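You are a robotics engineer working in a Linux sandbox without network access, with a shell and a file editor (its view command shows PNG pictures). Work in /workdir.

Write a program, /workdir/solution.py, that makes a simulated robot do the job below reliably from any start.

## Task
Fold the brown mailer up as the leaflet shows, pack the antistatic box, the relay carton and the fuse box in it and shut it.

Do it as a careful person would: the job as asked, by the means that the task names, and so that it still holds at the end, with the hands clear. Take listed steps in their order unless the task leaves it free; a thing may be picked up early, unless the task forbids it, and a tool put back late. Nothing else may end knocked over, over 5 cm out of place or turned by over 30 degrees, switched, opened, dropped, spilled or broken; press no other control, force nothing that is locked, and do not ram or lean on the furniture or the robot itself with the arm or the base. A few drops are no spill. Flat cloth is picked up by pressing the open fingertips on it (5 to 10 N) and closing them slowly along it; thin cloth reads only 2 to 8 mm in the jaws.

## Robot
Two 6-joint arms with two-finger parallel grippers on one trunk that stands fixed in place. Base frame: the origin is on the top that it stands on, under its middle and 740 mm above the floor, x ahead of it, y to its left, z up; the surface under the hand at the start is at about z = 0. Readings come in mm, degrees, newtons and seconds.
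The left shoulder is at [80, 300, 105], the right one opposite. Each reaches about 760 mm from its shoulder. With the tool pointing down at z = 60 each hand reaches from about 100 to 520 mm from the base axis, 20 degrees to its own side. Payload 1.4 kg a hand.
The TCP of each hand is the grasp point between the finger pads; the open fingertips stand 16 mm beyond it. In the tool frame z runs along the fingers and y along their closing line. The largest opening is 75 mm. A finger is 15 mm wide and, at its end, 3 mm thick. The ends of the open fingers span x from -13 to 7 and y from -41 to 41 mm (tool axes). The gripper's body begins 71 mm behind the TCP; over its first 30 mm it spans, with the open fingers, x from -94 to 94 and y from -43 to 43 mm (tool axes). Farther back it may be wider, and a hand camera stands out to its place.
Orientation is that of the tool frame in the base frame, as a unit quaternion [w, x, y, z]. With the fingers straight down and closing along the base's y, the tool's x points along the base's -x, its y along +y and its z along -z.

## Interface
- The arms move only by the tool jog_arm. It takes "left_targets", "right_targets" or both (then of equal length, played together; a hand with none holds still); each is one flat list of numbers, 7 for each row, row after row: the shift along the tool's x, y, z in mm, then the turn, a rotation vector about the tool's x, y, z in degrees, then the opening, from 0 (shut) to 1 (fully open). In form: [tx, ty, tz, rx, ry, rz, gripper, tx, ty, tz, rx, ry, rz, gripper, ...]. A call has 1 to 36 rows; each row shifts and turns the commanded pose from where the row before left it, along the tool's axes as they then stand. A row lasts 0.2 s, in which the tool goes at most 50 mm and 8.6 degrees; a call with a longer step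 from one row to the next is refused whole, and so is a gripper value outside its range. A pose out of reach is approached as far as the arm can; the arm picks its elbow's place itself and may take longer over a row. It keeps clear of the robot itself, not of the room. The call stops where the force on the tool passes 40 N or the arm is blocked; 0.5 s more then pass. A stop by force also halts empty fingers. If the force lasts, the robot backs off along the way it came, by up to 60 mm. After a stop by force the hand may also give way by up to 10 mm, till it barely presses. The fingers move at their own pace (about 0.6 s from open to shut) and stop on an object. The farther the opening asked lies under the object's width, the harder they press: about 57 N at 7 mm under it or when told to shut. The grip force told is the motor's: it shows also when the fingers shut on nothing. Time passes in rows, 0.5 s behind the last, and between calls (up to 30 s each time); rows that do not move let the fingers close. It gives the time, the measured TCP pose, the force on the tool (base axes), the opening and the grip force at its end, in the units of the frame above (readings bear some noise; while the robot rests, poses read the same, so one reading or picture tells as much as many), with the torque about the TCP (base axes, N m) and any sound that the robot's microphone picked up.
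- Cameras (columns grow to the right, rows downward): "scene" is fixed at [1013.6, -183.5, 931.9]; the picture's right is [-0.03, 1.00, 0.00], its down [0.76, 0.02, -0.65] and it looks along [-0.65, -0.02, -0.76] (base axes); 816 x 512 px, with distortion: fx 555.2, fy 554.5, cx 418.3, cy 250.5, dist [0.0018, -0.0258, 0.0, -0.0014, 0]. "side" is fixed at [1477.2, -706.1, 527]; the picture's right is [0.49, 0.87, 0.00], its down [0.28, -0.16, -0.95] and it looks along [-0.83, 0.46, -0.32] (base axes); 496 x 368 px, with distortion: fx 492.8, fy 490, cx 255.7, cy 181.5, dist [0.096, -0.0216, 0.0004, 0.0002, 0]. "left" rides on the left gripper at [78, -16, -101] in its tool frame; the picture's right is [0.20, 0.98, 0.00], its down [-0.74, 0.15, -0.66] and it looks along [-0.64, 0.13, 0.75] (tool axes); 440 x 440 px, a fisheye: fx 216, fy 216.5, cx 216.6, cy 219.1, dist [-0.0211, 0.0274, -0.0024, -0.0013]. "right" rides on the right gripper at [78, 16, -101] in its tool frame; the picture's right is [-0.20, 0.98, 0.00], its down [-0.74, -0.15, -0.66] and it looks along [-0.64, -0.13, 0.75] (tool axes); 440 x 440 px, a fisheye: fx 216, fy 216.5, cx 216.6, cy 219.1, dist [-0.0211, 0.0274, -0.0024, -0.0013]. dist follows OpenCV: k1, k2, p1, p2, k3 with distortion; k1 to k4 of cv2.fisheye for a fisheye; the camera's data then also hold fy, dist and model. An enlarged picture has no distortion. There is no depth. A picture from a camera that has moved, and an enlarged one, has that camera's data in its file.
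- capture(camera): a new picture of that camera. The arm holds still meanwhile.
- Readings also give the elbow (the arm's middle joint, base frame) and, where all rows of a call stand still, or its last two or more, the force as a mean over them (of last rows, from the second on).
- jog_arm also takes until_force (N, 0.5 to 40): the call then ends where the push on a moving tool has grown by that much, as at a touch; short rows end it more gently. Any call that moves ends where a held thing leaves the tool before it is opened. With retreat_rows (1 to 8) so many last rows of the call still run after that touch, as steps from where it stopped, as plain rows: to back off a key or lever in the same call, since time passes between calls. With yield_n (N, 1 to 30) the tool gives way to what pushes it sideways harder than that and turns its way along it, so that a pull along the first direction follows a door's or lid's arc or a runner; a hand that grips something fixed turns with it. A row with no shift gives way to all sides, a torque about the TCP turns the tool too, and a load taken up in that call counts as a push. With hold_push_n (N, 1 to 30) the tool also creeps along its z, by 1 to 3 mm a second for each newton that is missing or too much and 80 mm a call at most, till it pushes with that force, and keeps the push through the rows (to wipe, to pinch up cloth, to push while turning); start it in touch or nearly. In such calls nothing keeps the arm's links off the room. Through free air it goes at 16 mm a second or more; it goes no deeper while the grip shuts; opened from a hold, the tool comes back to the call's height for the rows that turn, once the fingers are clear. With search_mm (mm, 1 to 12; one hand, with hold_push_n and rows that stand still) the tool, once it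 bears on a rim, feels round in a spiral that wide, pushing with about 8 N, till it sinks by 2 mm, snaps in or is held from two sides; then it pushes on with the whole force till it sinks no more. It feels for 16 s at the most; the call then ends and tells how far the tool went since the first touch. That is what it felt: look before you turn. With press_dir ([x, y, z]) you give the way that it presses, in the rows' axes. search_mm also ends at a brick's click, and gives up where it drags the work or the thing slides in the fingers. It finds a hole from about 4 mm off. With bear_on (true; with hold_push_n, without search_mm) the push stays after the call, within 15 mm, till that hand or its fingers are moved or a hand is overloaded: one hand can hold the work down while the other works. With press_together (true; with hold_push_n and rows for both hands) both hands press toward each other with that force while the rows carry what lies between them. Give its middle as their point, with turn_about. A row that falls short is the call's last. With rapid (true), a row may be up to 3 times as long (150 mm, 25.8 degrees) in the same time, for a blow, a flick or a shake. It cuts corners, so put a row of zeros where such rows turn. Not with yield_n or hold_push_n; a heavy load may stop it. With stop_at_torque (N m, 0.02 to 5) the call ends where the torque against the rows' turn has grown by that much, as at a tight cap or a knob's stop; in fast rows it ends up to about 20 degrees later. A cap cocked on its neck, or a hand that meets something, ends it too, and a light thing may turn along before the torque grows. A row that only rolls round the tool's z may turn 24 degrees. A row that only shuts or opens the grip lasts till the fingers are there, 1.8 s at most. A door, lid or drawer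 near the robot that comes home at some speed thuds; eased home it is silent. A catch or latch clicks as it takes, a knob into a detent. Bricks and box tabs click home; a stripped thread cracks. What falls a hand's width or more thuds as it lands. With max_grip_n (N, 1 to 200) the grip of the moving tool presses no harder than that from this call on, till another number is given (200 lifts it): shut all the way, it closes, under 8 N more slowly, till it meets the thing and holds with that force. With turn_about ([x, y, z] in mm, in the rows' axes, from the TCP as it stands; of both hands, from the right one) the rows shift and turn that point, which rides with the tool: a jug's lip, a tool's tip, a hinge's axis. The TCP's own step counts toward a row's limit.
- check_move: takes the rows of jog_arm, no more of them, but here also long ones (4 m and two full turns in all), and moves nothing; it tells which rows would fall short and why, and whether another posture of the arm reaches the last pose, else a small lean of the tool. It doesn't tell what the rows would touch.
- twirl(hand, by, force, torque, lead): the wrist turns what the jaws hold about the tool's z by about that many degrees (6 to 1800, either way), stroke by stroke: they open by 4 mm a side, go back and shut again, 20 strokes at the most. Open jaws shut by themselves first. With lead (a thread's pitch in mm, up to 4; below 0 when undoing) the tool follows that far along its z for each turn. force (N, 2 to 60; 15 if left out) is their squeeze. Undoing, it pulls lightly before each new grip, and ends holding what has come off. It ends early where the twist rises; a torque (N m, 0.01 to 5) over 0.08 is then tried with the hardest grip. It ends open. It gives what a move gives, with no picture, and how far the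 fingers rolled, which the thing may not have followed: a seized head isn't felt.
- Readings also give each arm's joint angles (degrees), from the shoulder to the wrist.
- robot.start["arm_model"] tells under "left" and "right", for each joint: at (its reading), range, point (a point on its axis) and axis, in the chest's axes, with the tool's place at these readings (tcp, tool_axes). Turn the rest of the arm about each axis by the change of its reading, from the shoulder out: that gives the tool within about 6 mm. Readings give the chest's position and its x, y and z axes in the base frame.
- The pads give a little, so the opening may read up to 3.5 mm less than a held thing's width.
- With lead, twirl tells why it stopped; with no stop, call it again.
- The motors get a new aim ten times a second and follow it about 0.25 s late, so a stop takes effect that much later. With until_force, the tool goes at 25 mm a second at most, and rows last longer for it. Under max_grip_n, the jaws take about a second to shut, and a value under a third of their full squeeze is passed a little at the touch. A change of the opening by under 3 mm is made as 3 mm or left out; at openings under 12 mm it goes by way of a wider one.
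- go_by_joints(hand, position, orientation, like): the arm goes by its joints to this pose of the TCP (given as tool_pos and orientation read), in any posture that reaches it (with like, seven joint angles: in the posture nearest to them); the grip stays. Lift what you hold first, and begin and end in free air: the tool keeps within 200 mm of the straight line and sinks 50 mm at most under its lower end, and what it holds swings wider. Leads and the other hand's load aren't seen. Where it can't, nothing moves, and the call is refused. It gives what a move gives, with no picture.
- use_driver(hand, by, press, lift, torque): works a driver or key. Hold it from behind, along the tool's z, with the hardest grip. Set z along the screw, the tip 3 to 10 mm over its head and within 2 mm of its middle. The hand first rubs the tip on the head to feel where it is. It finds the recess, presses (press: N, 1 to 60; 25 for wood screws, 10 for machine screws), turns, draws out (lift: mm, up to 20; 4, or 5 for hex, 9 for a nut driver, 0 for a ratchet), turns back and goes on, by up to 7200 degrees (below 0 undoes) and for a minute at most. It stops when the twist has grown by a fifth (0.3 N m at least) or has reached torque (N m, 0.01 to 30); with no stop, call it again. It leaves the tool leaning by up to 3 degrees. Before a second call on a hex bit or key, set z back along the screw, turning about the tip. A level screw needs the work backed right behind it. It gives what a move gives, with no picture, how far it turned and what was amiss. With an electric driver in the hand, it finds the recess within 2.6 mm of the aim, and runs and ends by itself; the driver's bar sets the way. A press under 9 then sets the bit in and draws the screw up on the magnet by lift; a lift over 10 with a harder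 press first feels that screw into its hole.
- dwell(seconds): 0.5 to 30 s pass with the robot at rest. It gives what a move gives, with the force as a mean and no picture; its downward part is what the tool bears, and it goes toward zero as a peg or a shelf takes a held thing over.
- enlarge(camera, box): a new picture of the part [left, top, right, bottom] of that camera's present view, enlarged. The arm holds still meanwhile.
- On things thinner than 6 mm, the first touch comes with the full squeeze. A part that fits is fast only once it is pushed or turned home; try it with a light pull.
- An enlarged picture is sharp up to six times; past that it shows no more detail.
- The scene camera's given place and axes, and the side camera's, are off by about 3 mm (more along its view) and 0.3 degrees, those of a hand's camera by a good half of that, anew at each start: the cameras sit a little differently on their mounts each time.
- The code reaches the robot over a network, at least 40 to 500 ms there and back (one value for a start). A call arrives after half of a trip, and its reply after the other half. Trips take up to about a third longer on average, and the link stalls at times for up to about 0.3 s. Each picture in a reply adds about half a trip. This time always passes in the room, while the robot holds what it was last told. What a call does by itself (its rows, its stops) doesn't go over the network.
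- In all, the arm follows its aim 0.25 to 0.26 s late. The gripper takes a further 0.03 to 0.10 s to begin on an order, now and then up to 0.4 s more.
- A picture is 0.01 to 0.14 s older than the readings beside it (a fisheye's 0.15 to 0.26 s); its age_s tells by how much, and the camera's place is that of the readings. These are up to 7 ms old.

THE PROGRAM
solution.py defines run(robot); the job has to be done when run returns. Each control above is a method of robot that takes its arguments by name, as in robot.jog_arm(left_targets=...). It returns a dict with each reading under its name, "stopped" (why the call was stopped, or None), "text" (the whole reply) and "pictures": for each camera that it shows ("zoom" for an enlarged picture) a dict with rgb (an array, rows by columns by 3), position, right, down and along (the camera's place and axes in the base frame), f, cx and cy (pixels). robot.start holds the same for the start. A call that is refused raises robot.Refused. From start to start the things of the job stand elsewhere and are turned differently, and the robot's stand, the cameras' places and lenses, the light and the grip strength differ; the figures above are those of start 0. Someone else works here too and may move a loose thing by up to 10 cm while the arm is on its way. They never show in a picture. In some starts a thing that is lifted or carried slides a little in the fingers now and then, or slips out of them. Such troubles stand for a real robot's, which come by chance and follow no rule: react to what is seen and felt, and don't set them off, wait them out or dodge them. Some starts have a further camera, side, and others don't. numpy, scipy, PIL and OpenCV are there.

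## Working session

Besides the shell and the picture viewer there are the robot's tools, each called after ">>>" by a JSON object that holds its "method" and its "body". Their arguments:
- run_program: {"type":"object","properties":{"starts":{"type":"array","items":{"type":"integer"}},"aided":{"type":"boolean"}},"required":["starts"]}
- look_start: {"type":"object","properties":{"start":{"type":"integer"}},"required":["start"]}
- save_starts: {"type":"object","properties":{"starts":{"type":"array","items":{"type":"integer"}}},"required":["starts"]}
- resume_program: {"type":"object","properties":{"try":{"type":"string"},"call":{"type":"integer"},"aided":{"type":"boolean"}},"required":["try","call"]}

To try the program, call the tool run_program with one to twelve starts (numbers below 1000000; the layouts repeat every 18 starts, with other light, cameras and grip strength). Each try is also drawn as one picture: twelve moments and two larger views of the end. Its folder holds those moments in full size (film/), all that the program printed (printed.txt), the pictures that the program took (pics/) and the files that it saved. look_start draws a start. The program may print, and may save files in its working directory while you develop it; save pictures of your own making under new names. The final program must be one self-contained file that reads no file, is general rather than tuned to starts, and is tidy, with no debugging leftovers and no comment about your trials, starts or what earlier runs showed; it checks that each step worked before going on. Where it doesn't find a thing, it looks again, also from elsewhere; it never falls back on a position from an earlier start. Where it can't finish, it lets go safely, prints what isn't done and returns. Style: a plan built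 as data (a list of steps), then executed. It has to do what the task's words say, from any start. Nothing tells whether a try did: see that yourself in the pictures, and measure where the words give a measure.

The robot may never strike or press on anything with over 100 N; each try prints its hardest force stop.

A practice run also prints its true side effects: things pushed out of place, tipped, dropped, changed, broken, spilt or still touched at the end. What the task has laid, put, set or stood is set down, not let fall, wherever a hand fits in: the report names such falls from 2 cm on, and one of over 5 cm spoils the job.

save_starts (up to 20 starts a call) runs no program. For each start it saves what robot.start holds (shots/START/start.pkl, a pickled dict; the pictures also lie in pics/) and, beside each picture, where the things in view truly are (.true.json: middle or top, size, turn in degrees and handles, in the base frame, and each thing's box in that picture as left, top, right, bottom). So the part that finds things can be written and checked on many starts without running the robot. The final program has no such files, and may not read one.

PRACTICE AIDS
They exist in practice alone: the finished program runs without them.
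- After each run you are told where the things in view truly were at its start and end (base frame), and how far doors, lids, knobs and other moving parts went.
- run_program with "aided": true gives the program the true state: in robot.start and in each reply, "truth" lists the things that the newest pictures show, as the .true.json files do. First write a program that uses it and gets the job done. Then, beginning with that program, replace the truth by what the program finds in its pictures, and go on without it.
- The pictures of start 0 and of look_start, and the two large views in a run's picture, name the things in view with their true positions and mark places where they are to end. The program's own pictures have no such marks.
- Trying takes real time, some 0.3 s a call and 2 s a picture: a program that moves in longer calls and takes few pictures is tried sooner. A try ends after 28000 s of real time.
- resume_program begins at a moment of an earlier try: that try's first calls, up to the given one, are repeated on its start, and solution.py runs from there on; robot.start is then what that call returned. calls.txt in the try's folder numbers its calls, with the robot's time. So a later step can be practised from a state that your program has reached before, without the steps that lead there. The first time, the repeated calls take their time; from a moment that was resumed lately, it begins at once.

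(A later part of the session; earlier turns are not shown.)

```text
truly, parts that move: brown mailer front wall turns from 90 (shut) to 0 (open) degrees: 0 at the start, 0 to 143.9 on the way, 89.2 at the end; brown mailer left inner wall turns from 90 (shut) to 0 (open) degrees: 0 at the start, -0.1 to 113.9 on the way, 85.2 at the end; brown mailer left front ear turns from 90 (shut) to 0 (open) degrees: -0 at the start, -20.2 to 152.1 on the way, 89.6 at the end; brown mailer right front ear turns from 90 (shut) to 0 (open) degrees: -0 at the start, -20.2 to 164 on the way, 89.6 at the end; brown mailer left wall top turns from 90 (shut) to 0 (open) degrees: 0 at the start, -1.2 to 98.2 on the way, 94.2 at the end; brown mailer left outer wall turns from 90 (shut) to 0 (open) degrees: 0 at the start, -0.6 to 90.4 on the way, 89.6 at the end; brown mailer left back ear turns from 90 (shut) to 0 (open) degrees: 0 at the start, -72 to 165.1 on the way, 89.6 at the end; brown mailer left lid wing turns from 90 (shut) to 0 (open) degrees: 0 at the start, -1.9 to 170.9 on the way, 94.2 at the end

start 77: the program ran to its end; ended at 1107 s after 676 calls; force stops 1, the hardest at 40 N; side effects: none; picture: runs/071_start77/film.png
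truly, at the start (base frame, mm): brown mailer middle [239.0, -148.0, 2.0], turned 167.0 degrees; antistatic box middle [491.0, -236.0, 11.0], turned -125.0 degrees; brown mailer inside top [238.0, -152.0, 3.0], turned 167.0 degrees; relay carton middle [601.0, -319.0, 9.0], turned 104.0 degrees; fuse box middle [456.0, -353.0, 9.0], turned -32.0 degrees; brown mailer left back ear middle [349.0, -274.0, 2.0], turned to 0.0 degrees (shut 90.0, open 0.0); brown mailer left wall top middle [415.0, -187.0, 2.0], turned to -0.0 degrees (shut 90.0, open 0.0); brown mailer left inner wall middle [451.0, -195.0, 2.0], turned to -0.0 degrees (shut 90.0, open 0.0); brown mailer left lid wing middle [315.0, -370.0, 2.0], turned to 0.0 degrees (shut 90.0, open 0.0); brown mailer left outer wall middle [378.0, -179.0, 2.0], turned to -0.0 degrees (shut 90.0, open 0.0); brown mailer back wall middle [217.0, -246.0, 2.0], turned to 0.0 degrees (shut 90.0, open 0.0); brown mailer lid middle [195.0, -342.0, 2.0], turned to -0.0 degrees (shut 90.0, open 0.0); brown mailer left front ear middle [393.0, -81.0, 2.0], turned to -0.0 degrees (shut 90.0, open 0.0); brown mailer tuck flap middle [174.0, -435.0, 2.0], turned to -0.0 degrees (shut 90.0, open 0.0); brown mailer front wall middle [261.0, -50.0, 2.0], turned to -0.0 degrees (shut 90.0, open 0.0); brown mailer right back ear middle [86.0, -215.0, 2.0], turned to 0.0 degrees (shut 90.0, open 0.0)
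truly, at the end (base frame, mm): brown mailer middle [349.0, -38.0, 2.0], turned 91.0 degrees; antistatic box middle [315.0, -52.0, 12.0], turned -86.0 degrees; brown mailer inside top [345.0, -38.0, 3.0], turned 91.0 degrees; relay carton middle [380.0, 0.0, 12.0], turned -90.0 degrees; fuse box middle [378.0, -82.0, 12.0], turned 91.0 degrees; brown mailer right wall top middle [347.0, 68.0, 69.0], turned to 92.3 degrees (shut 90.0, open 0.0); brown mailer left wall top middle [351.0, -143.0, 69.0], turned to 93.2 degrees (shut 90.0, open 0.0); brown mailer right front ear middle [384.0, 68.0, 35.0], turned to 89.6 degrees (shut 90.0, open 0.0); brown mailer right outer wall middle [347.0, 71.0, 36.0], turned to 89.6 degrees (shut 90.0, open 0.0); brown mailer left front ear middle [388.0, -142.0, 35.0], turned to 89.6 degrees (shut 90.0, open 0.0); brown mailer left outer wall middle [351.0, -146.0, 36.0], turned to 89.6 degrees (shut 90.0, open 0.0); brown mailer right lid wing middle [347.0, 59.0, 42.0], turned to 91.1 degrees (shut 90.0, open 0.0); brown mailer right inner wall middle [347.0, 64.0, 36.0], turned to 87.1 degrees (shut 90.0, open 0.0); brown mailer left lid wing middle [351.0, -134.0, 42.0], turned to 91.8 degrees (shut 90.0, open 0.0); brown mailer left inner wall middle [351.0, -139.0, 36.0], turned to 86.2 degrees (shut 90.0, open 0.0); brown mailer right back ear middle [311.0, 67.0, 34.0], turned to 89.6 degrees (shut 90.0, open 0.0)
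truly, parts that move: brown mailer left back ear turns from 90 (shut) to 0 (open) degrees: 0 at the start, -71.2 to 170.1 on the way, 89.6 at the end; brown mailer left wall top turns from 90 (shut) to 0 (open) degrees: -0 at the start, -1.3 to 98.3 on the way, 93.2 at the end; brown mailer left inner wall turns from 90 (shut) to 0 (open) degrees: -0 at the start, -0 to 115 on the way, 86.2 at the end; brown mailer left lid wing turns from 90 (shut) to 0 (open) degrees: 0 at the start, -1.4 to 169.9 on the way, 91.8 at the end; brown mailer left outer wall turns from 90 (shut) to 0 (open) degrees: -0 at the start, -3 to 90.4 on the way, 89.6 at the end; brown mailer back wall turns from 90 (shut) to 0 (open) degrees: 0 at the start, -0.1 to 91.1 on the way, 91.1 at the end; brown mailer lid turns from 90 (shut) to 0 (open) degrees: -0 at the start, -44.8 to 90.9 on the way, 90.9 at the end; brown mailer left front ear turns from 90 (shut) to 0 (open) degrees: -0 at the start, -70.6 to 150.8 on the way, 89.6 at the end
set the things aside: the relay carton is not in the fingers

start 78: the program ran to its end; ended at 1331 s after 676 calls; force stops 1, the hardest at 40 N; side effects: none; picture: runs/071_start78/film.png
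truly, at the start (base frame, mm): brown mailer middle [278.0, 157.0, 2.0], turned 114.0 degrees; antistatic box middle [199.0, -180.0, 9.0], turned -79.0 degrees; brown mailer inside top [274.0, 156.0, 3.0], turned 114.0 degrees; relay carton middle [355.0, -259.0, 9.0], turned 39.0 degrees; fuse box middle [290.0, -140.0, 9.0], turned 115.0 degrees; brown mailer right front ear middle [315.0, 321.0, 2.0], turned to -0.0 degrees (shut 90.0, open 0.0); brown mailer front wall middle [370.0, 198.0, 2.0], turned to 0.0 degrees (shut 90.0, open 0.0); brown mailer right outer wall middle [221.0, 288.0, 2.0], turned to 0.0 degrees (shut 90.0, open 0.0); brown mailer right wall top middle [206.0, 322.0, 2.0], turned to 0.0 degrees (shut 90.0, open 0.0); brown mailer right inner wall middle [191.0, 356.0, 2.0], turned to 0.0 degrees (shut 90.0, open 0.0); brown mailer left front ear middle [423.0, 73.0, 2.0], turned to -0.0 degrees (shut 90.0, open 0.0); brown mailer left inner wall middle [364.0, -41.0, 2.0], turned to 0.0 degrees (shut 90.0, open 0.0); brown mailer right back ear middle [133.0, 242.0, 2.0], turned to 0.0 degrees (shut 90.0, open 0.0); brown mailer left outer wall middle [335.0, 27.0, 2.0], turned to 0.0 degrees (shut 90.0, open 0.0); brown mailer back wall middle [185.0, 117.0, 2.0], turned to -0.0 degrees (shut 90.0, open 0.0); brown mailer left wall top middle [349.0, -7.0, 2.0], turned to 0.0 degrees (shut 90.0, open 0.0)
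truly, at the end (base frame, mm): brown mailer middle [375.0, 35.0, 2.0], turned 91.0 degrees; antistatic box middle [342.0, 19.0, 12.0], turned -85.0 degrees; brown mailer inside top [371.0, 35.0, 3.0], turned 91.0 degrees; relay carton middle [410.0, 74.0, 12.0], turned 92.0 degrees; fuse box middle [409.0, -10.0, 12.0], turned -89.0 degrees; brown mailer right wall top middle [373.0, 140.0, 69.0], turned to 93.7 degrees (shut 90.0, open 0.0); brown mailer left wall top middle [377.0, -70.0, 69.0], turned to 92.7 degrees (shut 90.0, open 0.0); brown mailer right front ear middle [410.0, 141.0, 35.0], turned to 89.6 degrees (shut 90.0, open 0.0); brown mailer left front ear middle [414.0, -69.0, 35.0], turned to 89.6 degrees (shut 90.0, open 0.0); brown mailer right outer wall middle [373.0, 144.0, 36.0], turned to 89.6 degrees (shut 90.0, open 0.0); brown mailer left outer wall middle [377.0, -73.0, 36.0], turned to 89.6 degrees (shut 90.0, open 0.0); brown mailer right lid wing middle [373.0, 131.0, 42.0], turned to 92.3 degrees (shut 90.0, open 0.0); brown mailer left lid wing middle [377.0, -61.0, 42.0], turned to 91.9 degrees (shut 90.0, open 0.0); brown mailer right inner wall middle [373.0, 137.0, 36.0], turned to 85.7 degrees (shut 90.0, open 0.0); brown mailer left inner wall middle [377.0, -66.0, 36.0], turned to 86.6 degrees (shut 90.0, open 0.0); brown mailer right back ear middle [337.0, 140.0, 34.0], turned to 89.6 degrees (shut 90.0, open 0.0)
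truly, parts that move: brown mailer right front ear turns from 90 (shut) to 0 (open) degrees: -0 at the start, -71.6 to 152.9 on the way, 89.6 at the end; brown mailer front wall turns from 90 (shut) to 0 (open) degrees: 0 at the start, 0 to 159.4 on the way, 89.2 at the end; brown mailer right outer wall turns from 90 (shut) to 0 (open) degrees: 0 at the start, -2.9 to 90.4 on the way, 89.6 at the end; brown mailer right wall top turns from 90 (shut) to 0 (open) degrees: 0 at the start, -1.3 to 98.4 on the way, 93.7 at the end; brown mailer right inner wall turns from 90 (shut) to 0 (open) degrees: 0 at the start, 0 to 113.1 on the way, 85.7 at the end; brown mailer left front ear turns from 90 (shut) to 0 (open) degrees: -0 at the start, -71.6 to 151.8 on the way, 89.6 at the end; brown mailer left inner wall turns from 90 (shut) to 0 (open) degrees: 0 at the start, -0.1 to 115.4 on the way, 86.6 at the end; brown mailer right back ear turns from 90 (shut) to 0 (open) degrees: 0 at the start, -75.6 to 161 on the way, 89.6 at the end
raise the front wall: the arm stopped: stopped in row 17 (left hand): the force on the tool passed its limit at 40 N (the readings are from after the stop); the commanded pose is now the measured one

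start 79: the program ran to its end; ended at 1380 s after 801 calls; force stops 0; side effects: none; picture: runs/071_start79/film.png
truly, at the start (base frame, mm): brown mailer middle [257.0, 270.0, 2.0], turned 100.0 degrees; antistatic box middle [412.0, -245.0, 9.0], turned -63.0 degrees; brown mailer inside top [253.0, 269.0, 3.0], turned 100.0 degrees; relay carton middle [153.0, 25.0, 9.0], turned 96.0 degrees; fuse box middle [302.0, -254.0, 9.0], turned 50.0 degrees; brown mailer front wall middle [355.0, 288.0, 2.0], turned to 0.0 degrees (shut 90.0, open 0.0); brown mailer right front ear middle [330.0, 420.0, 2.0], turned to -0.0 degrees (shut 90.0, open 0.0); brown mailer left front ear middle [378.0, 155.0, 2.0], turned to -0.0 degrees (shut 90.0, open 0.0); brown mailer right outer wall middle [231.0, 410.0, 2.0], turned to 0.0 degrees (shut 90.0, open 0.0); brown mailer left outer wall middle [282.0, 130.0, 2.0], turned to 0.0 degrees (shut 90.0, open 0.0); brown mailer right wall top middle [225.0, 447.0, 2.0], turned to 0.0 degrees (shut 90.0, open 0.0); brown mailer left wall top middle [289.0, 93.0, 2.0], turned to 0.0 degrees (shut 90.0, open 0.0); brown mailer back wall middle [158.0, 252.0, 2.0], turned to -0.0 degrees (shut 90.0, open 0.0); brown mailer right inner wall middle [218.0, 483.0, 2.0], turned to 0.0 degrees (shut 90.0, open 0.0); brown mailer left inner wall middle [295.0, 57.0, 2.0], turned to 0.0 degrees (shut 90.0, open 0.0); brown mailer right back ear middle [135.0, 385.0, 2.0], turned to 0.0 degrees (shut 90.0, open 0.0)
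truly, at the end (base frame, mm): brown mailer middle [207.0, 21.0, 2.0], turned 141.0 degrees; antistatic box middle [191.0, -9.0, 12.0], turned 142.0 degrees; brown mailer inside top [205.0, 18.0, 3.0], turned 141.0 degrees; relay carton middle [201.0, 77.0, 12.0], turned 138.0 degrees; fuse box middle [262.0, 21.0, 12.0], turned 140.0 degrees; brown mailer right lid wing middle [70.0, 45.0, 136.0], turned to 11.5 degrees (shut 90.0, open 0.0); brown mailer left lid wing middle [258.0, -112.0, 135.0], turned to -0.7 degrees (shut 90.0, open 0.0); brown mailer right wall top middle [125.0, 87.0, 69.0], turned to 92.3 degrees (shut 90.0, open 0.0); brown mailer tuck flap middle [176.0, -18.0, 216.0], turned to 60.7 degrees (shut 90.0, open 0.0); brown mailer left wall top middle [289.0, -45.0, 69.0], turned to 93.4 degrees (shut 90.0, open 0.0); brown mailer right outer wall middle [122.0, 89.0, 36.0], turned to 89.6 degrees (shut 90.0, open 0.0); brown mailer right inner wall middle [128.0, 84.0, 36.0], turned to 87.1 degrees (shut 90.0, open 0.0); brown mailer lid middle [162.0, -35.0, 134.0], turned to -3.0 degrees (shut 90.0, open 0.0); brown mailer right front ear middle [148.0, 115.0, 34.0], turned to 89.6 degrees (shut 90.0, open 0.0); brown mailer left outer wall middle [292.0, -47.0, 36.0], turned to 89.6 degrees (shut 90.0, open 0.0); brown mailer left inner wall middle [286.0, -42.0, 36.0], turned to 86.0 degrees (shut 90.0, open 0.0)
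truly, parts that move: brown mailer front wall turns from 90 (shut) to 0 (open) degrees: 0 at the start, 0 to 160.8 on the way, 89.7 at the end; brown mailer right front ear turns from 90 (shut) to 0 (open) degrees: -0 at the start, -76.4 to 153.5 on the way, 89.6 at the end; brown mailer left front ear turns from 90 (shut) to 0 (open) degrees: -0 at the start, -76.4 to 153.3 on the way, 89.6 at the end; brown mailer right outer wall turns from 90 (shut) to 0 (open) degrees: 0 at the start, -4.7 to 90.4 on the way, 89.6 at the end; brown mailer left outer wall turns from 90 (shut) to 0 (open) degrees: 0 at the start, -0.3 to 90.4 on the way, 89.6 at the end; brown mailer right wall top turns from 90 (shut) to 0 (open) degrees: 0 at the start, -1.2 to 98.4 on the way, 92.3 at the end; brown mailer left wall top turns from 90 (shut) to 0 (open) degrees: 0 at the start, -2.6 to 98.4 on the way, 93.4 at the end; brown mailer back wall turns from 90 (shut) to 0 (open) degrees: -0 at the start, -0.1 to 91.1 on the way, 89.3 at the end
crease a lid wing: the arm stopped: stopped in row 6 (right hand): the arm was blocked (hand on something outside); the commanded pose is now the measured one
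crease a lid wing: the hands can't slide the mailer from where it lies
crease a lid wing: the left hand can't reach
Stopped at: crease a lid wing. Not done: crease a lid wing; crease a lid wing; tuck the lid in; press the lid home

start 80: the program ran to its end; ended at 1127 s after 643 calls; force stops 0; side effects: none; picture: runs/071_start80/film.png
truly, at the start (base frame, mm): brown mailer middle [223.0, 63.0, 2.0], turned 151.0 degrees; antistatic box middle [576.0, -244.0, 9.0], turned 97.0 degrees; brown mailer inside top [221.0, 60.0, 3.0], turned 151.0 degrees; relay carton middle [347.0, -275.0, 9.0], turned 178.0 degrees; fuse box middle [465.0, -422.0, 9.0], turned 119.0 degrees; brown mailer front wall middle [271.0, 151.0, 2.0], turned to 0.0 degrees (shut 90.0, open 0.0); brown mailer left lid wing middle [233.0, -172.0, 2.0], turned to 0.0 degrees (shut 90.0, open 0.0); brown mailer left front ear middle [389.0, 85.0, 2.0], turned to -0.0 degrees (shut 90.0, open 0.0); brown mailer left back ear middle [293.0, -89.0, 2.0], turned to 0.0 degrees (shut 90.0, open 0.0); brown mailer right front ear middle [153.0, 215.0, 2.0], turned to -0.0 degrees (shut 90.0, open 0.0); brown mailer left inner wall middle [412.0, -42.0, 2.0], turned to 0.0 degrees (shut 90.0, open 0.0); brown mailer left wall top middle [380.0, -24.0, 2.0], turned to 0.0 degrees (shut 90.0, open 0.0); brown mailer left outer wall middle [347.0, -6.0, 2.0], turned to 0.0 degrees (shut 90.0, open 0.0); brown mailer lid middle [126.0, -112.0, 2.0], turned to -0.0 degrees (shut 90.0, open 0.0); brown mailer tuck flap middle [80.0, -195.0, 2.0], turned to -0.0 degrees (shut 90.0, open 0.0); brown mailer right outer wall middle [98.0, 132.0, 2.0], turned to 0.0 degrees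 (shut 90.0, open 0.0)
truly, at the end (base frame, mm): brown mailer middle [348.0, -38.0, 2.0], turned 93.0 degrees; fuse box middle [386.0, -75.0, 12.0], turned -86.0 degrees; brown mailer right wall top middle [343.0, 67.0, 69.0], turned to 91.2 degrees (shut 90.0, open 0.0); brown mailer left wall top middle [353.0, -143.0, 69.0], turned to 93.6 degrees (shut 90.0, open 0.0); brown mailer left front ear middle [389.0, -142.0, 35.0], turned to 89.6 degrees (shut 90.0, open 0.0); brown mailer right outer wall middle [343.0, 70.0, 36.0], turned to 89.6 degrees (shut 90.0, open 0.0); brown mailer left outer wall middle [353.0, -147.0, 36.0], turned to 89.6 degrees (shut 90.0, open 0.0); brown mailer right lid wing middle [344.0, 58.0, 42.0], turned to 92.0 degrees (shut 90.0, open 0.0); brown mailer left lid wing middle [352.0, -134.0, 42.0], turned to 93.0 degrees (shut 90.0, open 0.0); brown mailer right inner wall middle [343.0, 63.0, 36.0], turned to 88.1 degrees (shut 90.0, open 0.0); brown mailer left inner wall middle [352.0, -140.0, 36.0], turned to 85.8 degrees (shut 90.0, open 0.0); brown mailer lid middle [348.0, -38.0, 67.0], turned to 90.9 degrees (shut 90.0, open 0.0); brown mailer front wall middle [415.0, -35.0, 35.0], turned to 89.3 degrees (shut 90.0, open 0.0); brown mailer tuck flap middle [412.0, -36.0, 34.0], turned to 88.7 degrees (shut 90.0, open 0.0); brown mailer back wall middle [282.0, -41.0, 36.0], turned to 91.1 degrees (shut 90.0, open 0.0)
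truly, parts that move: brown mailer front wall turns from 90 (shut) to 0 (open) degrees: 0 at the start, 0 to 148.2 on the way, 89.3 at the end; brown mailer left lid wing turns from 90 (shut) to 0 (open) degrees: 0 at the start, -1.3 to 171.1 on the way, 93 at the end; brown mailer left front ear turns from 90 (shut) to 0 (open) degrees: -0 at the start, -31.6 to 151.6 on the way, 89.6 at the end; brown mailer left back ear turns from 90 (shut) to 0 (open) degrees: 0 at the start, -75.2 to 159.4 on the way, 89.6 at the end; brown mailer right front ear turns from 90 (shut) to 0 (open) degrees: -0 at the start, -31.6 to 160.9 on the way, 89.6 at the end; brown mailer left inner wall turns from 90 (shut) to 0 (open) degrees: 0 at the start, 0 to 115.3 on the way, 85.8 at the end; brown mailer left wall top turns from 90 (shut) to 0 (open) degrees: 0 at the start, -1.5 to 99.3 on the way, 93.6 at the end; brown mailer left outer wall turns from 90 (shut) to 0 (open) degrees: 0 at the start, -2.6 to 90.4 on the way, 89.6 at the end

start 81: the program ran to its end; ended at 1192 s after 651 calls; force stops 1, the hardest at 40 N; side effects: none; picture: runs/071_start81/film.png
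truly, at the start (base frame, mm): brown mailer middle [282.0, 44.0, 2.0], turned 131.0 degrees; antistatic box middle [542.0, -207.0, 9.0], turned -95.0 degrees; brown mailer inside top [279.0, 42.0, 3.0], turned 131.0 degrees; relay carton middle [662.0, -416.0, 9.0], turned 52.0 degrees; fuse box middle [406.0, -393.0, 9.0], turned 75.0 degrees; brown mailer right front ear middle [269.0, 211.0, 2.0], turned to -0.0 degrees (shut 90.0, open 0.0); brown mailer left inner wall middle [424.0, -120.0, 2.0], turned to 0.0 degrees (shut 90.0, open 0.0); brown mailer front wall middle [358.0, 110.0, 2.0], turned to 0.0 degrees (shut 90.0, open 0.0); brown mailer left back ear middle [296.0, -123.0, 2.0], turned to 0.0 degrees (shut 90.0, open 0.0); brown mailer left wall top middle [400.0, -92.0, 2.0], turned to 0.0 degrees (shut 90.0, open 0.0); brown mailer left lid wing middle [211.0, -180.0, 2.0], turned to 0.0 degrees (shut 90.0, open 0.0); brown mailer left outer wall middle [376.0, -64.0, 2.0], turned to 0.0 degrees (shut 90.0, open 0.0); brown mailer right outer wall middle [189.0, 152.0, 2.0], turned to 0.0 degrees (shut 90.0, open 0.0); brown mailer right wall top middle [165.0, 180.0, 2.0], turned to 0.0 degrees (shut 90.0, open 0.0); brown mailer right inner wall middle [141.0, 208.0, 2.0], turned to 0.0 degrees (shut 90.0, open 0.0); brown mailer left front ear middle [446.0, 7.0, 2.0], turned to -0.0 degrees (shut 90.0, open 0.0)
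truly, at the end (base frame, mm): brown mailer middle [336.0, -42.0, 2.0], turned 90.0 degrees; antistatic box middle [304.0, -63.0, 12.0], turned -84.0 degrees; brown mailer inside top [332.0, -42.0, 3.0], turned 90.0 degrees; relay carton middle [367.0, -4.0, 12.0], turned 89.0 degrees; fuse box middle [368.0, -82.0, 12.0], turned -91.0 degrees; brown mailer left wall top middle [335.0, -148.0, 69.0], turned to 94.1 degrees (shut 90.0, open 0.0); brown mailer right wall top middle [336.0, 63.0, 69.0], turned to 92.4 degrees (shut 90.0, open 0.0); brown mailer left front ear middle [372.0, -148.0, 35.0], turned to 89.6 degrees (shut 90.0, open 0.0); brown mailer left outer wall middle [335.0, -151.0, 36.0], turned to 89.6 degrees (shut 90.0, open 0.0); brown mailer right front ear middle [373.0, 63.0, 35.0], turned to 89.6 degrees (shut 90.0, open 0.0); brown mailer left lid wing middle [335.0, -138.0, 42.0], turned to 92.4 degrees (shut 90.0, open 0.0); brown mailer right outer wall middle [336.0, 66.0, 36.0], turned to 89.6 degrees (shut 90.0, open 0.0); brown mailer left inner wall middle [335.0, -144.0, 36.0], turned to 85.3 degrees (shut 90.0, open 0.0); brown mailer right lid wing middle [336.0, 53.0, 42.0], turned to 92.6 degrees (shut 90.0, open 0.0); brown mailer right inner wall middle [336.0, 59.0, 36.0], turned to 87.0 degrees (shut 90.0, open 0.0); brown mailer left back ear middle [299.0, -147.0, 34.0], turned to 89.6 degrees (shut 90.0, open 0.0)
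truly, parts that move: brown mailer right front ear turns from 90 (shut) to 0 (open) degrees: -0 at the start, -27.9 to 162.7 on the way, 89.6 at the end; brown mailer left inner wall turns from 90 (shut) to 0 (open) degrees: 0 at the start, 0 to 115.7 on the way, 85.3 at the end; brown mailer front wall turns from 90 (shut) to 0 (open) degrees: 0 at the start, 0 to 147.2 on the way, 89.2 at the end; brown mailer left back ear turns from 90 (shut) to 0 (open) degrees: 0 at the start, -74.1 to 166.9 on the way, 89.6 at the end; brown mailer left wall top turns from 90 (shut) to 0 (open) degrees: 0 at the start, -1.1 to 98.4 on the way, 94.1 at the end; brown mailer left lid wing turns from 90 (shut) to 0 (open) degrees: 0 at the start, -1.4 to 169 on the way, 92.4 at the end; brown mailer left outer wall turns from 90 (shut) to 0 (open) degrees: 0 at the start, -4.3 to 90.4 on the way, 89.6 at the end; brown mailer right outer wall turns from 90 (shut) to 0 (open) degrees: 0 at the start, 0 to 90.5 on the way, 89.6 at the end
raise the front wall: the arm stopped: stopped in row 18 (right hand): the force on the tool passed its limit at 40 N (the readings are from after the stop); the commanded pose is now the measured one

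start 82: the program ran to its end; ended at 786 s after 470 calls; force stops 1, the hardest at 40 N; side effects: none; picture: runs/071_start82/film.png
truly, at the start (base frame, mm): brown mailer middle [416.0, 293.0, 2.0], turned 112.0 degrees; antistatic box middle [242.0, -125.0, 9.0], turned -152.0 degrees; brown mailer inside top [412.0, 292.0, 3.0], turned 112.0 degrees; relay carton middle [389.0, -13.0, 9.0], turned 56.0 degrees; fuse box middle [422.0, -124.0, 9.0], turned -157.0 degrees; brown mailer back wall middle [323.0, 256.0, 2.0], turned to -0.0 degrees (shut 90.0, open 0.0); brown mailer front wall middle [509.0, 330.0, 2.0], turned to 0.0 degrees (shut 90.0, open 0.0); brown mailer right outer wall middle [364.0, 425.0, 2.0], turned to 0.0 degrees (shut 90.0, open 0.0); brown mailer right back ear middle [274.0, 382.0, 2.0], turned to 0.0 degrees (shut 90.0, open 0.0); brown mailer left outer wall middle [469.0, 161.0, 2.0], turned to 0.0 degrees (shut 90.0, open 0.0); brown mailer left back ear middle [374.0, 131.0, 2.0], turned to 0.0 degrees (shut 90.0, open 0.0); brown mailer right front ear middle [459.0, 455.0, 2.0], turned to -0.0 degrees (shut 90.0, open 0.0); brown mailer right wall top middle [350.0, 460.0, 2.0], turned to 0.0 degrees (shut 90.0, open 0.0); brown mailer lid middle [231.0, 220.0, 2.0], turned to -0.0 degrees (shut 90.0, open 0.0); brown mailer left front ear middle [558.0, 204.0, 2.0], turned to -0.0 degrees (shut 90.0, open 0.0); brown mailer left wall top middle [482.0, 126.0, 2.0], turned to 0.0 degrees (shut 90.0, open 0.0)
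truly, at the end (base frame, mm): brown mailer middle [360.0, 37.0, 2.0], turned 91.0 degrees; antistatic box middle [281.0, -319.0, 9.0], turned 165.0 degrees; brown mailer inside top [356.0, 37.0, 3.0], turned 91.0 degrees; relay carton middle [394.0, -328.0, 9.0], turned -15.0 degrees; fuse box middle [314.0, -258.0, 9.0], turned 150.0 degrees; brown mailer left inner wall middle [363.0, -146.0, 55.0], turned to 44.6 degrees (shut 90.0, open 0.0); brown mailer left lid wing middle [257.0, -87.0, 128.0], turned to 4.8 degrees (shut 90.0, open 0.0); brown mailer left wall top middle [363.0, -140.0, 20.0], turned to 25.8 degrees (shut 90.0, open 0.0); brown mailer right lid wing middle [251.0, 158.0, 127.0], turned to 0.1 degrees (shut 90.0, open 0.0); brown mailer left front ear middle [402.0, -73.0, 37.0], turned to 79.6 degrees (shut 90.0, open 0.0); brown mailer left outer wall middle [362.0, -105.0, 10.0], turned to 13.5 degrees (shut 90.0, open 0.0); brown mailer left back ear middle [320.0, -70.0, 38.0], turned to 87.0 degrees (shut 90.0, open 0.0); brown mailer right inner wall middle [357.0, 253.0, 3.0], turned to 0.3 degrees (shut 90.0, open 0.0); brown mailer right wall top middle [357.0, 217.0, 2.0], turned to 0.2 degrees (shut 90.0, open 0.0); brown mailer right front ear middle [446.0, 166.0, 32.0], turned to -38.7 degrees (shut 90.0, open 0.0); brown mailer right outer wall middle [358.0, 179.0, 2.0], turned to 0.4 degrees (shut 90.0, open 0.0)
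truly, parts that move: brown mailer back wall turns from 90 (shut) to 0 (open) degrees: -0 at the start, -0.1 to 89 on the way, 81.8 at the end; brown mailer front wall turns from 90 (shut) to 0 (open) degrees: 0 at the start, 0 to 160.8 on the way, 85 at the end; brown mailer right outer wall turns from 90 (shut) to 0 (open) degrees: 0 at the start, -2.7 to 2.6 on the way, 0.4 at the end; brown mailer right back ear turns from 90 (shut) to 0 (open) degrees: 0 at the start, -70.3 to 1.1 on the way, -31.9 at the end; brown mailer left outer wall turns from 90 (shut) to 0 (open) degrees: 0 at the start, -0.2 to 90.4 on the way, 13.5 at the end; brown mailer left back ear turns from 90 (shut) to 0 (open) degrees: 0 at the start, -70.3 to 170.3 on the way, 87 at the end; brown mailer right front ear turns from 90 (shut) to 0 (open) degrees: -0 at the start, -76.2 to 2.5 on the way, -38.7 at the end; brown mailer right wall top turns from 90 (shut) to 0 (open) degrees: 0 at the start, 0 to 11.7 on the way, 0.2 at the end
Stopped at: stand a side panel up. Not done: roll a side wall over and lock it; fold a back ear in; fold a front ear in; pry up a side panel; stand a side panel up; roll a side wall over and lock it; pack the antistatic box; pack the relay carton; pack the fuse box; crease the tuck flap; crease a lid wing; crease a lid wing; tuck the lid in; press the lid home

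start 83: the program ran to its end; ended at 1379 s after 696 calls; force stops 0; side effects: none; picture: runs/071_start83/film.png
truly, at the start (base frame, mm): brown mailer middle [226.0, 36.0, 2.0], turned 128.0 degrees; antistatic box middle [261.0, -257.0, 9.0], turned -96.0 degrees; brown mailer inside top [223.0, 33.0, 3.0], turned 128.0 degrees; relay carton middle [509.0, -117.0, 9.0], turned -80.0 degrees; fuse box middle [600.0, -184.0, 9.0], turned -46.0 degrees; brown mailer left inner wall middle [360.0, -135.0, 2.0], turned to 0.0 degrees (shut 90.0, open 0.0); brown mailer right front ear middle [221.0, 203.0, 2.0], turned to -0.0 degrees (shut 90.0, open 0.0); brown mailer left wall top middle [337.0, -106.0, 2.0], turned to 0.0 degrees (shut 90.0, open 0.0); brown mailer front wall middle [305.0, 98.0, 2.0], turned to 0.0 degrees (shut 90.0, open 0.0); brown mailer left back ear middle [231.0, -132.0, 2.0], turned to 0.0 degrees (shut 90.0, open 0.0); brown mailer left outer wall middle [314.0, -76.0, 2.0], turned to 0.0 degrees (shut 90.0, open 0.0); brown mailer left lid wing middle [144.0, -184.0, 2.0], turned to 0.0 degrees (shut 90.0, open 0.0); brown mailer left front ear middle [388.0, -9.0, 2.0], turned to -0.0 degrees (shut 90.0, open 0.0); brown mailer right outer wall middle [139.0, 148.0, 2.0], turned to 0.0 degrees (shut 90.0, open 0.0); brown mailer right wall top middle [115.0, 178.0, 2.0], turned to 0.0 degrees (shut 90.0, open 0.0); brown mailer right inner wall middle [93.0, 207.0, 2.0], turned to 0.0 degrees (shut 90.0, open 0.0)
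truly, at the end (base frame, mm): brown mailer middle [359.0, -36.0, 2.0], turned 86.0 degrees; antistatic box middle [325.0, -61.0, 12.0], turned 90.0 degrees; relay carton middle [401.0, 1.0, 12.0], turned -93.0 degrees; fuse box middle [385.0, -82.0, 12.0], turned 86.0 degrees; brown mailer right wall top middle [366.0, 69.0, 69.0], turned to 92.6 degrees (shut 90.0, open 0.0); brown mailer left wall top middle [352.0, -141.0, 69.0], turned to 93.6 degrees (shut 90.0, open 0.0); brown mailer right lid wing middle [368.0, 59.0, 51.0], turned to 92.0 degrees (shut 90.0, open 0.0); brown mailer right front ear middle [402.0, 66.0, 34.0], turned to 89.6 degrees (shut 90.0, open 0.0); brown mailer right outer wall middle [366.0, 72.0, 36.0], turned to 89.6 degrees (shut 90.0, open 0.0); brown mailer left lid wing middle [356.0, -133.0, 51.0], turned to 91.8 degrees (shut 90.0, open 0.0); brown mailer right inner wall middle [365.0, 65.0, 36.0], turned to 86.8 degrees (shut 90.0, open 0.0); brown mailer left front ear middle [389.0, -144.0, 34.0], turned to 89.6 degrees (shut 90.0, open 0.0); brown mailer left outer wall middle [352.0, -145.0, 36.0], turned to 89.6 degrees (shut 90.0, open 0.0); brown mailer left inner wall middle [352.0, -138.0, 36.0], turned to 85.7 degrees (shut 90.0, open 0.0); brown mailer lid middle [358.0, -36.0, 76.0], turned to 82.9 degrees (shut 90.0, open 0.0); brown mailer tuck flap middle [422.0, -40.0, 52.0], turned to 96.0 degrees (shut 90.0, open 0.0)
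truly, parts that move: brown mailer left inner wall turns from 90 (shut) to 0 (open) degrees: 0 at the start, 0 to 117.1 on the way, 85.7 at the end; brown mailer right front ear turns from 90 (shut) to 0 (open) degrees: -0 at the start, -73.5 to 151.6 on the way, 89.6 at the end; brown mailer left wall top turns from 90 (shut) to 0 (open) degrees: 0 at the start, -3.1 to 99.2 on the way, 93.6 at the end; brown mailer front wall turns from 90 (shut) to 0 (open) degrees: 0 at the start, 0 to 160 on the way, 89.6 at the end; brown mailer left back ear turns from 90 (shut) to 0 (open) degrees: 0 at the start, -75.6 to 162 on the way, 89.6 at the end; brown mailer left outer wall turns from 90 (shut) to 0 (open) degrees: 0 at the start, -4.8 to 90.4 on the way, 89.6 at the end; brown mailer left lid wing turns from 90 (shut) to 0 (open) degrees: 0 at the start, -0.8 to 168.1 on the way, 91.8 at the end; brown mailer left front ear turns from 90 (shut) to 0 (open) degrees: -0 at the start, -73.5 to 151.5 on the way, 89.6 at the end
set the things aside: the antistatic box is not in the fingers
pack the fuse box: the fuse box is not in the fingers

start 84: the program ran to its end; ended at 1103 s after 749 calls; force stops 0; side effects: none; picture: runs/071_start84/film.png
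truly, at the start (base frame, mm): brown mailer middle [252.0, 260.0, 2.0], turned 111.0 degrees; antistatic box middle [365.0, -238.0, 9.0], turned 41.0 degrees; brown mailer inside top [249.0, 258.0, 3.0], turned 111.0 degrees; relay carton middle [203.0, -43.0, 9.0], turned -28.0 degrees; fuse box middle [346.0, -79.0, 9.0], turned 20.0 degrees; brown mailer front wall middle [346.0, 296.0, 2.0], turned to 0.0 degrees (shut 90.0, open 0.0); brown mailer left front ear middle [394.0, 170.0, 2.0], turned to -0.0 degrees (shut 90.0, open 0.0); brown mailer right front ear middle [296.0, 421.0, 2.0], turned to -0.0 degrees (shut 90.0, open 0.0); brown mailer left outer wall middle [304.0, 127.0, 2.0], turned to 0.0 degrees (shut 90.0, open 0.0); brown mailer right outer wall middle [201.0, 392.0, 2.0], turned to 0.0 degrees (shut 90.0, open 0.0); brown mailer left wall top middle [318.0, 92.0, 2.0], turned to 0.0 degrees (shut 90.0, open 0.0); brown mailer right wall top middle [187.0, 427.0, 2.0], turned to 0.0 degrees (shut 90.0, open 0.0); brown mailer left inner wall middle [331.0, 58.0, 2.0], turned to 0.0 degrees (shut 90.0, open 0.0); brown mailer back wall middle [159.0, 223.0, 2.0], turned to -0.0 degrees (shut 90.0, open 0.0); brown mailer left back ear middle [209.0, 98.0, 2.0], turned to 0.0 degrees (shut 90.0, open 0.0); brown mailer right inner wall middle [174.0, 462.0, 2.0], turned to 0.0 degrees (shut 90.0, open 0.0)
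truly, at the end (base frame, mm): brown mailer middle [362.0, 45.0, 2.0], turned 91.0 degrees; antistatic box middle [340.0, 24.0, 12.0], turned 88.0 degrees; brown mailer inside top [358.0, 45.0, 3.0], turned 91.0 degrees; relay carton middle [139.0, -697.0, 27.0], turned 126.0 degrees; fuse box middle [191.0, -560.0, 34.0], turned -48.0 degrees; brown mailer right lid wing middle [266.0, 165.0, 131.0], turned to 0.1 degrees (shut 90.0, open 0.0); brown mailer right wall top middle [359.0, 150.0, 70.0], turned to 80.0 degrees (shut 90.0, open 0.0); brown mailer left lid wing middle [274.0, -80.0, 131.0], turned to 5.1 degrees (shut 90.0, open 0.0); brown mailer left wall top middle [364.0, -60.0, 70.0], turned to 80.4 degrees (shut 90.0, open 0.0); brown mailer right outer wall middle [359.0, 153.0, 36.0], turned to 89.7 degrees (shut 90.0, open 0.0); brown mailer right inner wall middle [359.0, 146.0, 37.0], turned to 99.3 degrees (shut 90.0, open 0.0); brown mailer right back ear middle [322.0, 149.0, 35.0], turned to 89.6 degrees (shut 90.0, open 0.0); brown mailer left outer wall middle [364.0, -64.0, 36.0], turned to 89.7 degrees (shut 90.0, open 0.0); brown mailer left inner wall middle [364.0, -57.0, 37.0], turned to 98.9 degrees (shut 90.0, open 0.0); brown mailer left back ear middle [327.0, -61.0, 35.0], turned to 89.6 degrees (shut 90.0, open 0.0); brown mailer lid middle [269.0, 43.0, 130.0], turned to -21.7 degrees (shut 90.0, open 0.0)
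truly, parts that move: brown mailer front wall turns from 90 (shut) to 0 (open) degrees: 0 at the start, 0 to 147.3 on the way, 89.2 at the end; brown mailer left front ear turns from 90 (shut) to 0 (open) degrees: -0 at the start, -27.9 to 164.2 on the way, 89.6 at the end; brown mailer right front ear turns from 90 (shut) to 0 (open) degrees: -0 at the start, -27.9 to 151.3 on the way, 89.6 at the end; brown mailer left outer wall turns from 90 (shut) to 0 (open) degrees: 0 at the start, -0.1 to 90.4 on the way, 89.7 at the end; brown mailer right outer wall turns from 90 (shut) to 0 (open) degrees: 0 at the start, -0.4 to 90.4 on the way, 89.7 at the end; brown mailer left wall top turns from 90 (shut) to 0 (open) degrees: 0 at the start, -0.8 to 93 on the way, 80.4 at the end; brown mailer right wall top turns from 90 (shut) to 0 (open) degrees: 0 at the start, -1.5 to 98.3 on the way, 80 at the end; brown mailer left inner wall turns from 90 (shut) to 0 (open) degrees: 0 at the start, 0 to 116 on the way, 98.9 at the end
pack the relay carton: the relay carton is not in the fingers
pack the relay carton: the relay carton is nowhere to be seen
pack the relay carton: the relay carton is nowhere to be seen
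pack the relay carton: the relay carton is nowhere to be seen
pack the relay carton: the relay carton is nowhere to be seen
Stopped at: pack the relay carton. Not done: pack the relay carton; pack the fuse box; crease the tuck flap; crease a lid wing; crease a lid wing; tuck the lid in; press the lid home

start 85: the program ran to its end; ended at 1111 s after 701 calls; force stops 3, the hardest at 40 N; side effects: none; picture: runs/071_start85/film.png
truly, at the start (base frame, mm): brown mailer middle [255.0, 81.0, 2.0], turned 139.0 degrees; antistatic box middle [314.0, -328.0, 9.0], turned -46.0 degrees; brown mailer inside top [253.0, 78.0, 3.0], turned 139.0 degrees; relay carton middle [568.0, -166.0, 9.0], turned -147.0 degrees; fuse box middle [408.0, -397.0, 9.0], turned -17.0 degrees; brown mailer front wall middle [321.0, 156.0, 2.0], turned to 0.0 degrees (shut 90.0, open 0.0); brown mailer right front ear middle [219.0, 244.0, 2.0], turned to 0.0 degrees (shut 90.0, open 0.0); brown mailer left front ear middle [422.0, 67.0, 2.0], turned to 0.0 degrees (shut 90.0, open 0.0); brown mailer left lid wing middle [216.0, -151.0, 2.0], turned to 0.0 degrees (shut 90.0, open 0.0); brown mailer left inner wall middle [418.0, -62.0, 2.0], turned to 0.0 degrees (shut 90.0, open 0.0); brown mailer left back ear middle [292.0, -83.0, 2.0], turned to 0.0 degrees (shut 90.0, open 0.0); brown mailer left wall top middle [391.0, -38.0, 2.0], turned to 0.0 degrees (shut 90.0, open 0.0); brown mailer right outer wall middle [148.0, 174.0, 2.0], turned to 0.0 degrees (shut 90.0, open 0.0); brown mailer left outer wall middle [363.0, -13.0, 2.0], turned to 0.0 degrees (shut 90.0, open 0.0); brown mailer right wall top middle [120.0, 199.0, 2.0], turned to 0.0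 degrees (shut 90.0, open 0.0); brown mailer right inner wall middle [92.0, 223.0, 2.0], turned to 0.0 degrees (shut 90.0, open 0.0)
truly, at the end (base frame, mm): brown mailer middle [345.0, -32.0, 2.0], turned 94.0 degrees; antistatic box middle [316.0, -49.0, 12.0], turned 102.0 degrees; fuse box middle [384.0, -68.0, 12.0], turned 93.0 degrees; brown mailer right wall top middle [337.0, 73.0, 69.0], turned to 92.0 degrees (shut 90.0, open 0.0); brown mailer left wall top middle [352.0, -137.0, 69.0], turned to 93.2 degrees (shut 90.0, open 0.0); brown mailer left front ear middle [389.0, -134.0, 35.0], turned to 89.6 degrees (shut 90.0, open 0.0); brown mailer right outer wall middle [337.0, 76.0, 36.0], turned to 89.6 degrees (shut 90.0, open 0.0); brown mailer left outer wall middle [353.0, -140.0, 36.0], turned to 89.6 degrees (shut 90.0, open 0.0); brown mailer right lid wing middle [338.0, 64.0, 42.0], turned to 91.0 degrees (shut 90.0, open 0.0); brown mailer left lid wing middle [352.0, -128.0, 42.0], turned to 91.6 degrees (shut 90.0, open 0.0); brown mailer right inner wall middle [337.0, 69.0, 36.0], turned to 87.4 degrees (shut 90.0, open 0.0); brown mailer left inner wall middle [352.0, -133.0, 36.0], turned to 86.2 degrees (shut 90.0, open 0.0); brown mailer lid middle [345.0, -32.0, 67.0], turned to 90.9 degrees (shut 90.0, open 0.0); brown mailer front wall middle [412.0, -27.0, 35.0], turned to 89.2 degrees (shut 90.0, open 0.0); brown mailer tuck flap middle [409.0, -27.0, 34.0], turned to 88.7 degrees (shut 90.0, open 0.0); brown mailer back wall middle [279.0, -37.0, 36.0], turned to 91.1 degrees (shut 90.0, open 0.0)
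truly, parts that move: brown mailer front wall turns from 90 (shut) to 0 (open) degrees: 0 at the start, 0 to 152.7 on the way, 89.2 at the end; brown mailer right front ear turns from 90 (shut) to 0 (open) degrees: 0 at the start, -48.5 to 154.2 on the way, 89.6 at the end; brown mailer left front ear turns from 90 (shut) to 0 (open) degrees: 0 at the start, -48.5 to 151.5 on the way, 89.6 at the end; brown mailer left lid wing turns from 90 (shut) to 0 (open) degrees: 0 at the start, -0.5 to 168.3 on the way, 91.6 at the end; brown mailer left inner wall turns from 90 (shut) to 0 (open) degrees: 0 at the start, 0 to 114.5 on the way, 86.2 at the end; brown mailer left back ear turns from 90 (shut) to 0 (open) degrees: 0 at the start, -75.1 to 161.5 on the way, 89.6 at the end; brown mailer left wall top turns from 90 (shut) to 0 (open) degrees: 0 at the start, -0.7 to 99.1 on the way, 93.2 at the end; brown mailer right outer wall turns from 90 (shut) to 0 (open) degrees: 0 at the start, 0 to 90.5 on the way, 89.6 at the end
slide the blank in front of the robot: the arm stopped: stopped in row 9 (left hand): the force on the tool passed its limit at 40 N (the readings are from after the stop); the commanded pose is now the measured one
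slide the blank in front of the robot: the arm stopped: stopped in row 7 (left hand): the force on the tool passed its limit at 40 N (the readings are from after the stop); the commanded pose is now the measured one
pack the relay carton: the relay carton is not in the fingers
```

```bash
cd /workdir; ls runs/071_start84 runs/071_start84/film; ls runs/071_start84/pics | wc -l; tail -60 runs/071_start84/calls.txt | cut -c1-200 | head -20
```

```text
runs/071_start84:
calls.txt
film
film.png
pics
printed.txt
solution.py

runs/071_start84/film:
00_0s.png
01_62s.png
02_170s.png
03_330s.png
04_571s.png
05_873s.png
06_907s.png
07_998s.png
08_1032s.png
09_1040s.png
10_1074s.png
11_1103s.png
452
690 1049.8 s jog_arm
691 1051.0 s jog_arm
692 1051.8 s jog_arm
693 1052.6 s jog_arm
694 1054.4 s jog_arm
695 1054.5 s capture
696 1054.7 s capture
697 1054.8 s enlarge
698 1055.0 s enlarge
699 1057.9 s jog_arm
700 1061.8 s jog_arm
701 1062.8 s jog_arm
702 1062.9 s capture
703 1063.8 s jog_arm
704 1065.2 s jog_arm
705 1069.1 s jog_arm
706 1069.3 s capture
707 1069.4 s capture
708 1069.6 s capture
709 1071.5 s jog_arm
```

View /workdir/runs/071_start84/film.png

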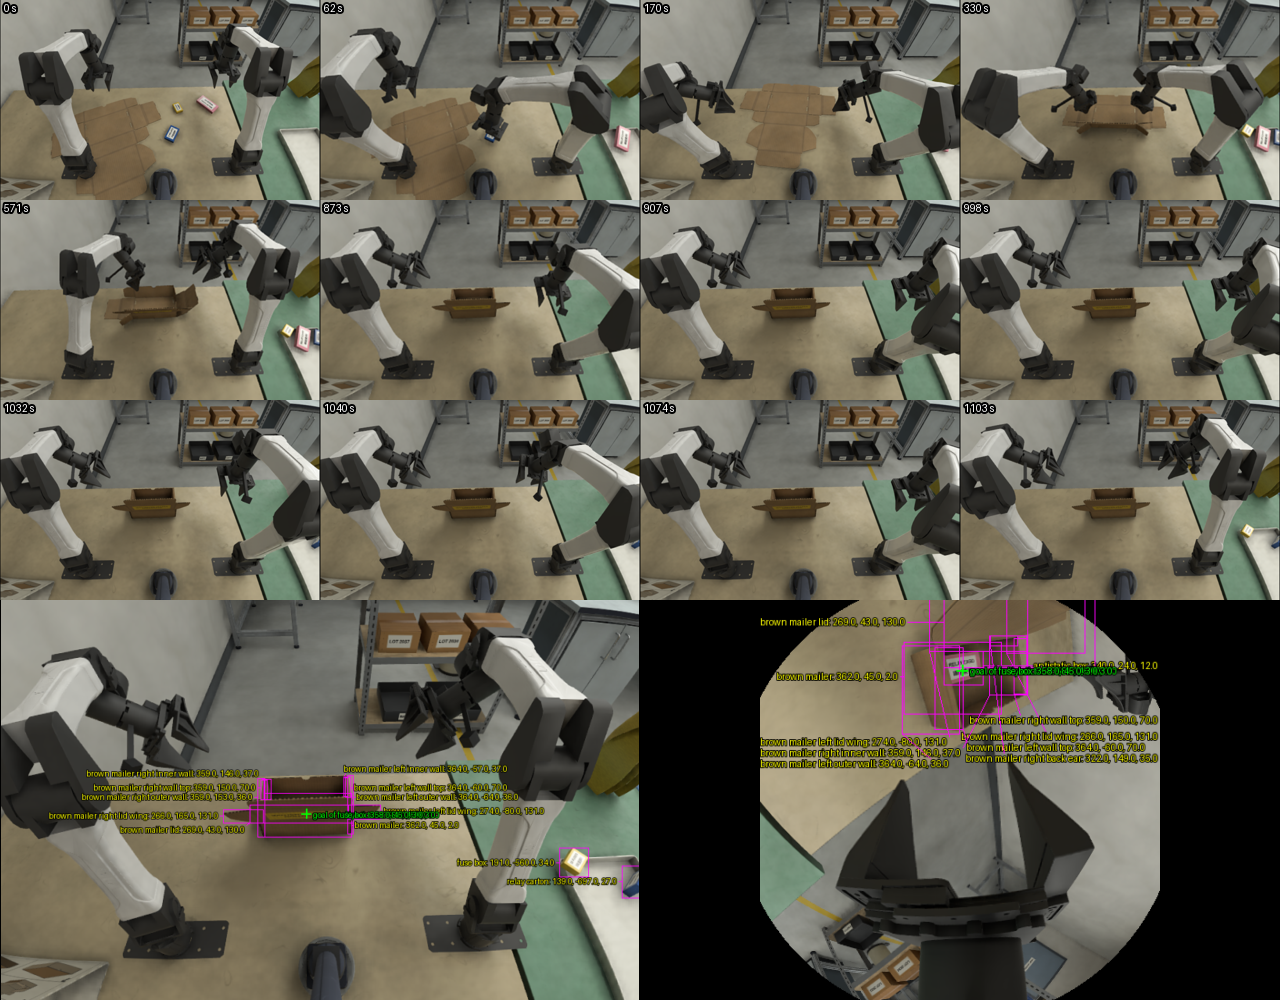

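```bash
cd /workdir && ls runs/071_start84/pics | head -60 | tr '\n' ' '; cat /tmp/m.py; ls shots | tr '\n' ' '
```

```text
000_left.json 000_left.png 000_right.json 000_right.png 000_scene.json 000_scene.png 000_side.json 000_side.png 001_scene.json 001_scene.png 003_left.json 003_left.png 004_right.json 004_right.png 005_scene.json 005_scene.png 007_left.json 007_left.png 008_right.json 008_right.png 009_scene.json 009_scene.png 011_left.json 011_left.png 012_right.json 012_right.png 013_scene.json 013_scene.png 014_zoom.json 014_zoom.png 015_zoom.json 015_zoom.png 018_left.json 018_left.png 019_right.json 019_right.png 020_scene.json 020_scene.png 023_right.json 023_right.png 043_right.json 043_right.png 068_right.json 068_right.png 071_right.json 071_right.png 099_left.json 099_left.png 100_right.json 100_right.png 101_zoom.json 101_zoom.png 102_zoom.json 102_zoom.png 113_left.json 113_left.png 114_right.json 114_right.png 115_zoom.json 115_zoom.png import cv2,numpy as np,sys
fs=sys.argv[2:]
ims=[cv2.imread(f) for f in fs]
h=int(sys.argv[1]); ims=[cv2.resize(i,(int(i.shape[1]*h/i.shape[0]),h)) for i in ims]
cv2.imwrite('/workdir/out/m1.png',np.hstack(ims))
0 1 10 11 12 13 14 15 16 17 2 3 4 5 6 7 8 9 
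```

```bash
cd /workdir && P=runs/071_start84/pics; python3 - <<'E'
import cv2,numpy as np
P='/workdir/runs/071_start84/pics/'
a=cv2.imread(P+'020_scene.png'); b=cv2.imread(P+'019_right.png'); c=cv2.imread(P+'000_side.png'); d=cv2.imread(P+'023_right.png')
H=480
r=lambda i:cv2.resize(i,(int(i.shape[1]*H/i.shape[0]),H))
cv2.imwrite('/workdir/out/m1.png',np.hstack([r(a),r(b),r(c)]))
E
```

```text
(no output)
```

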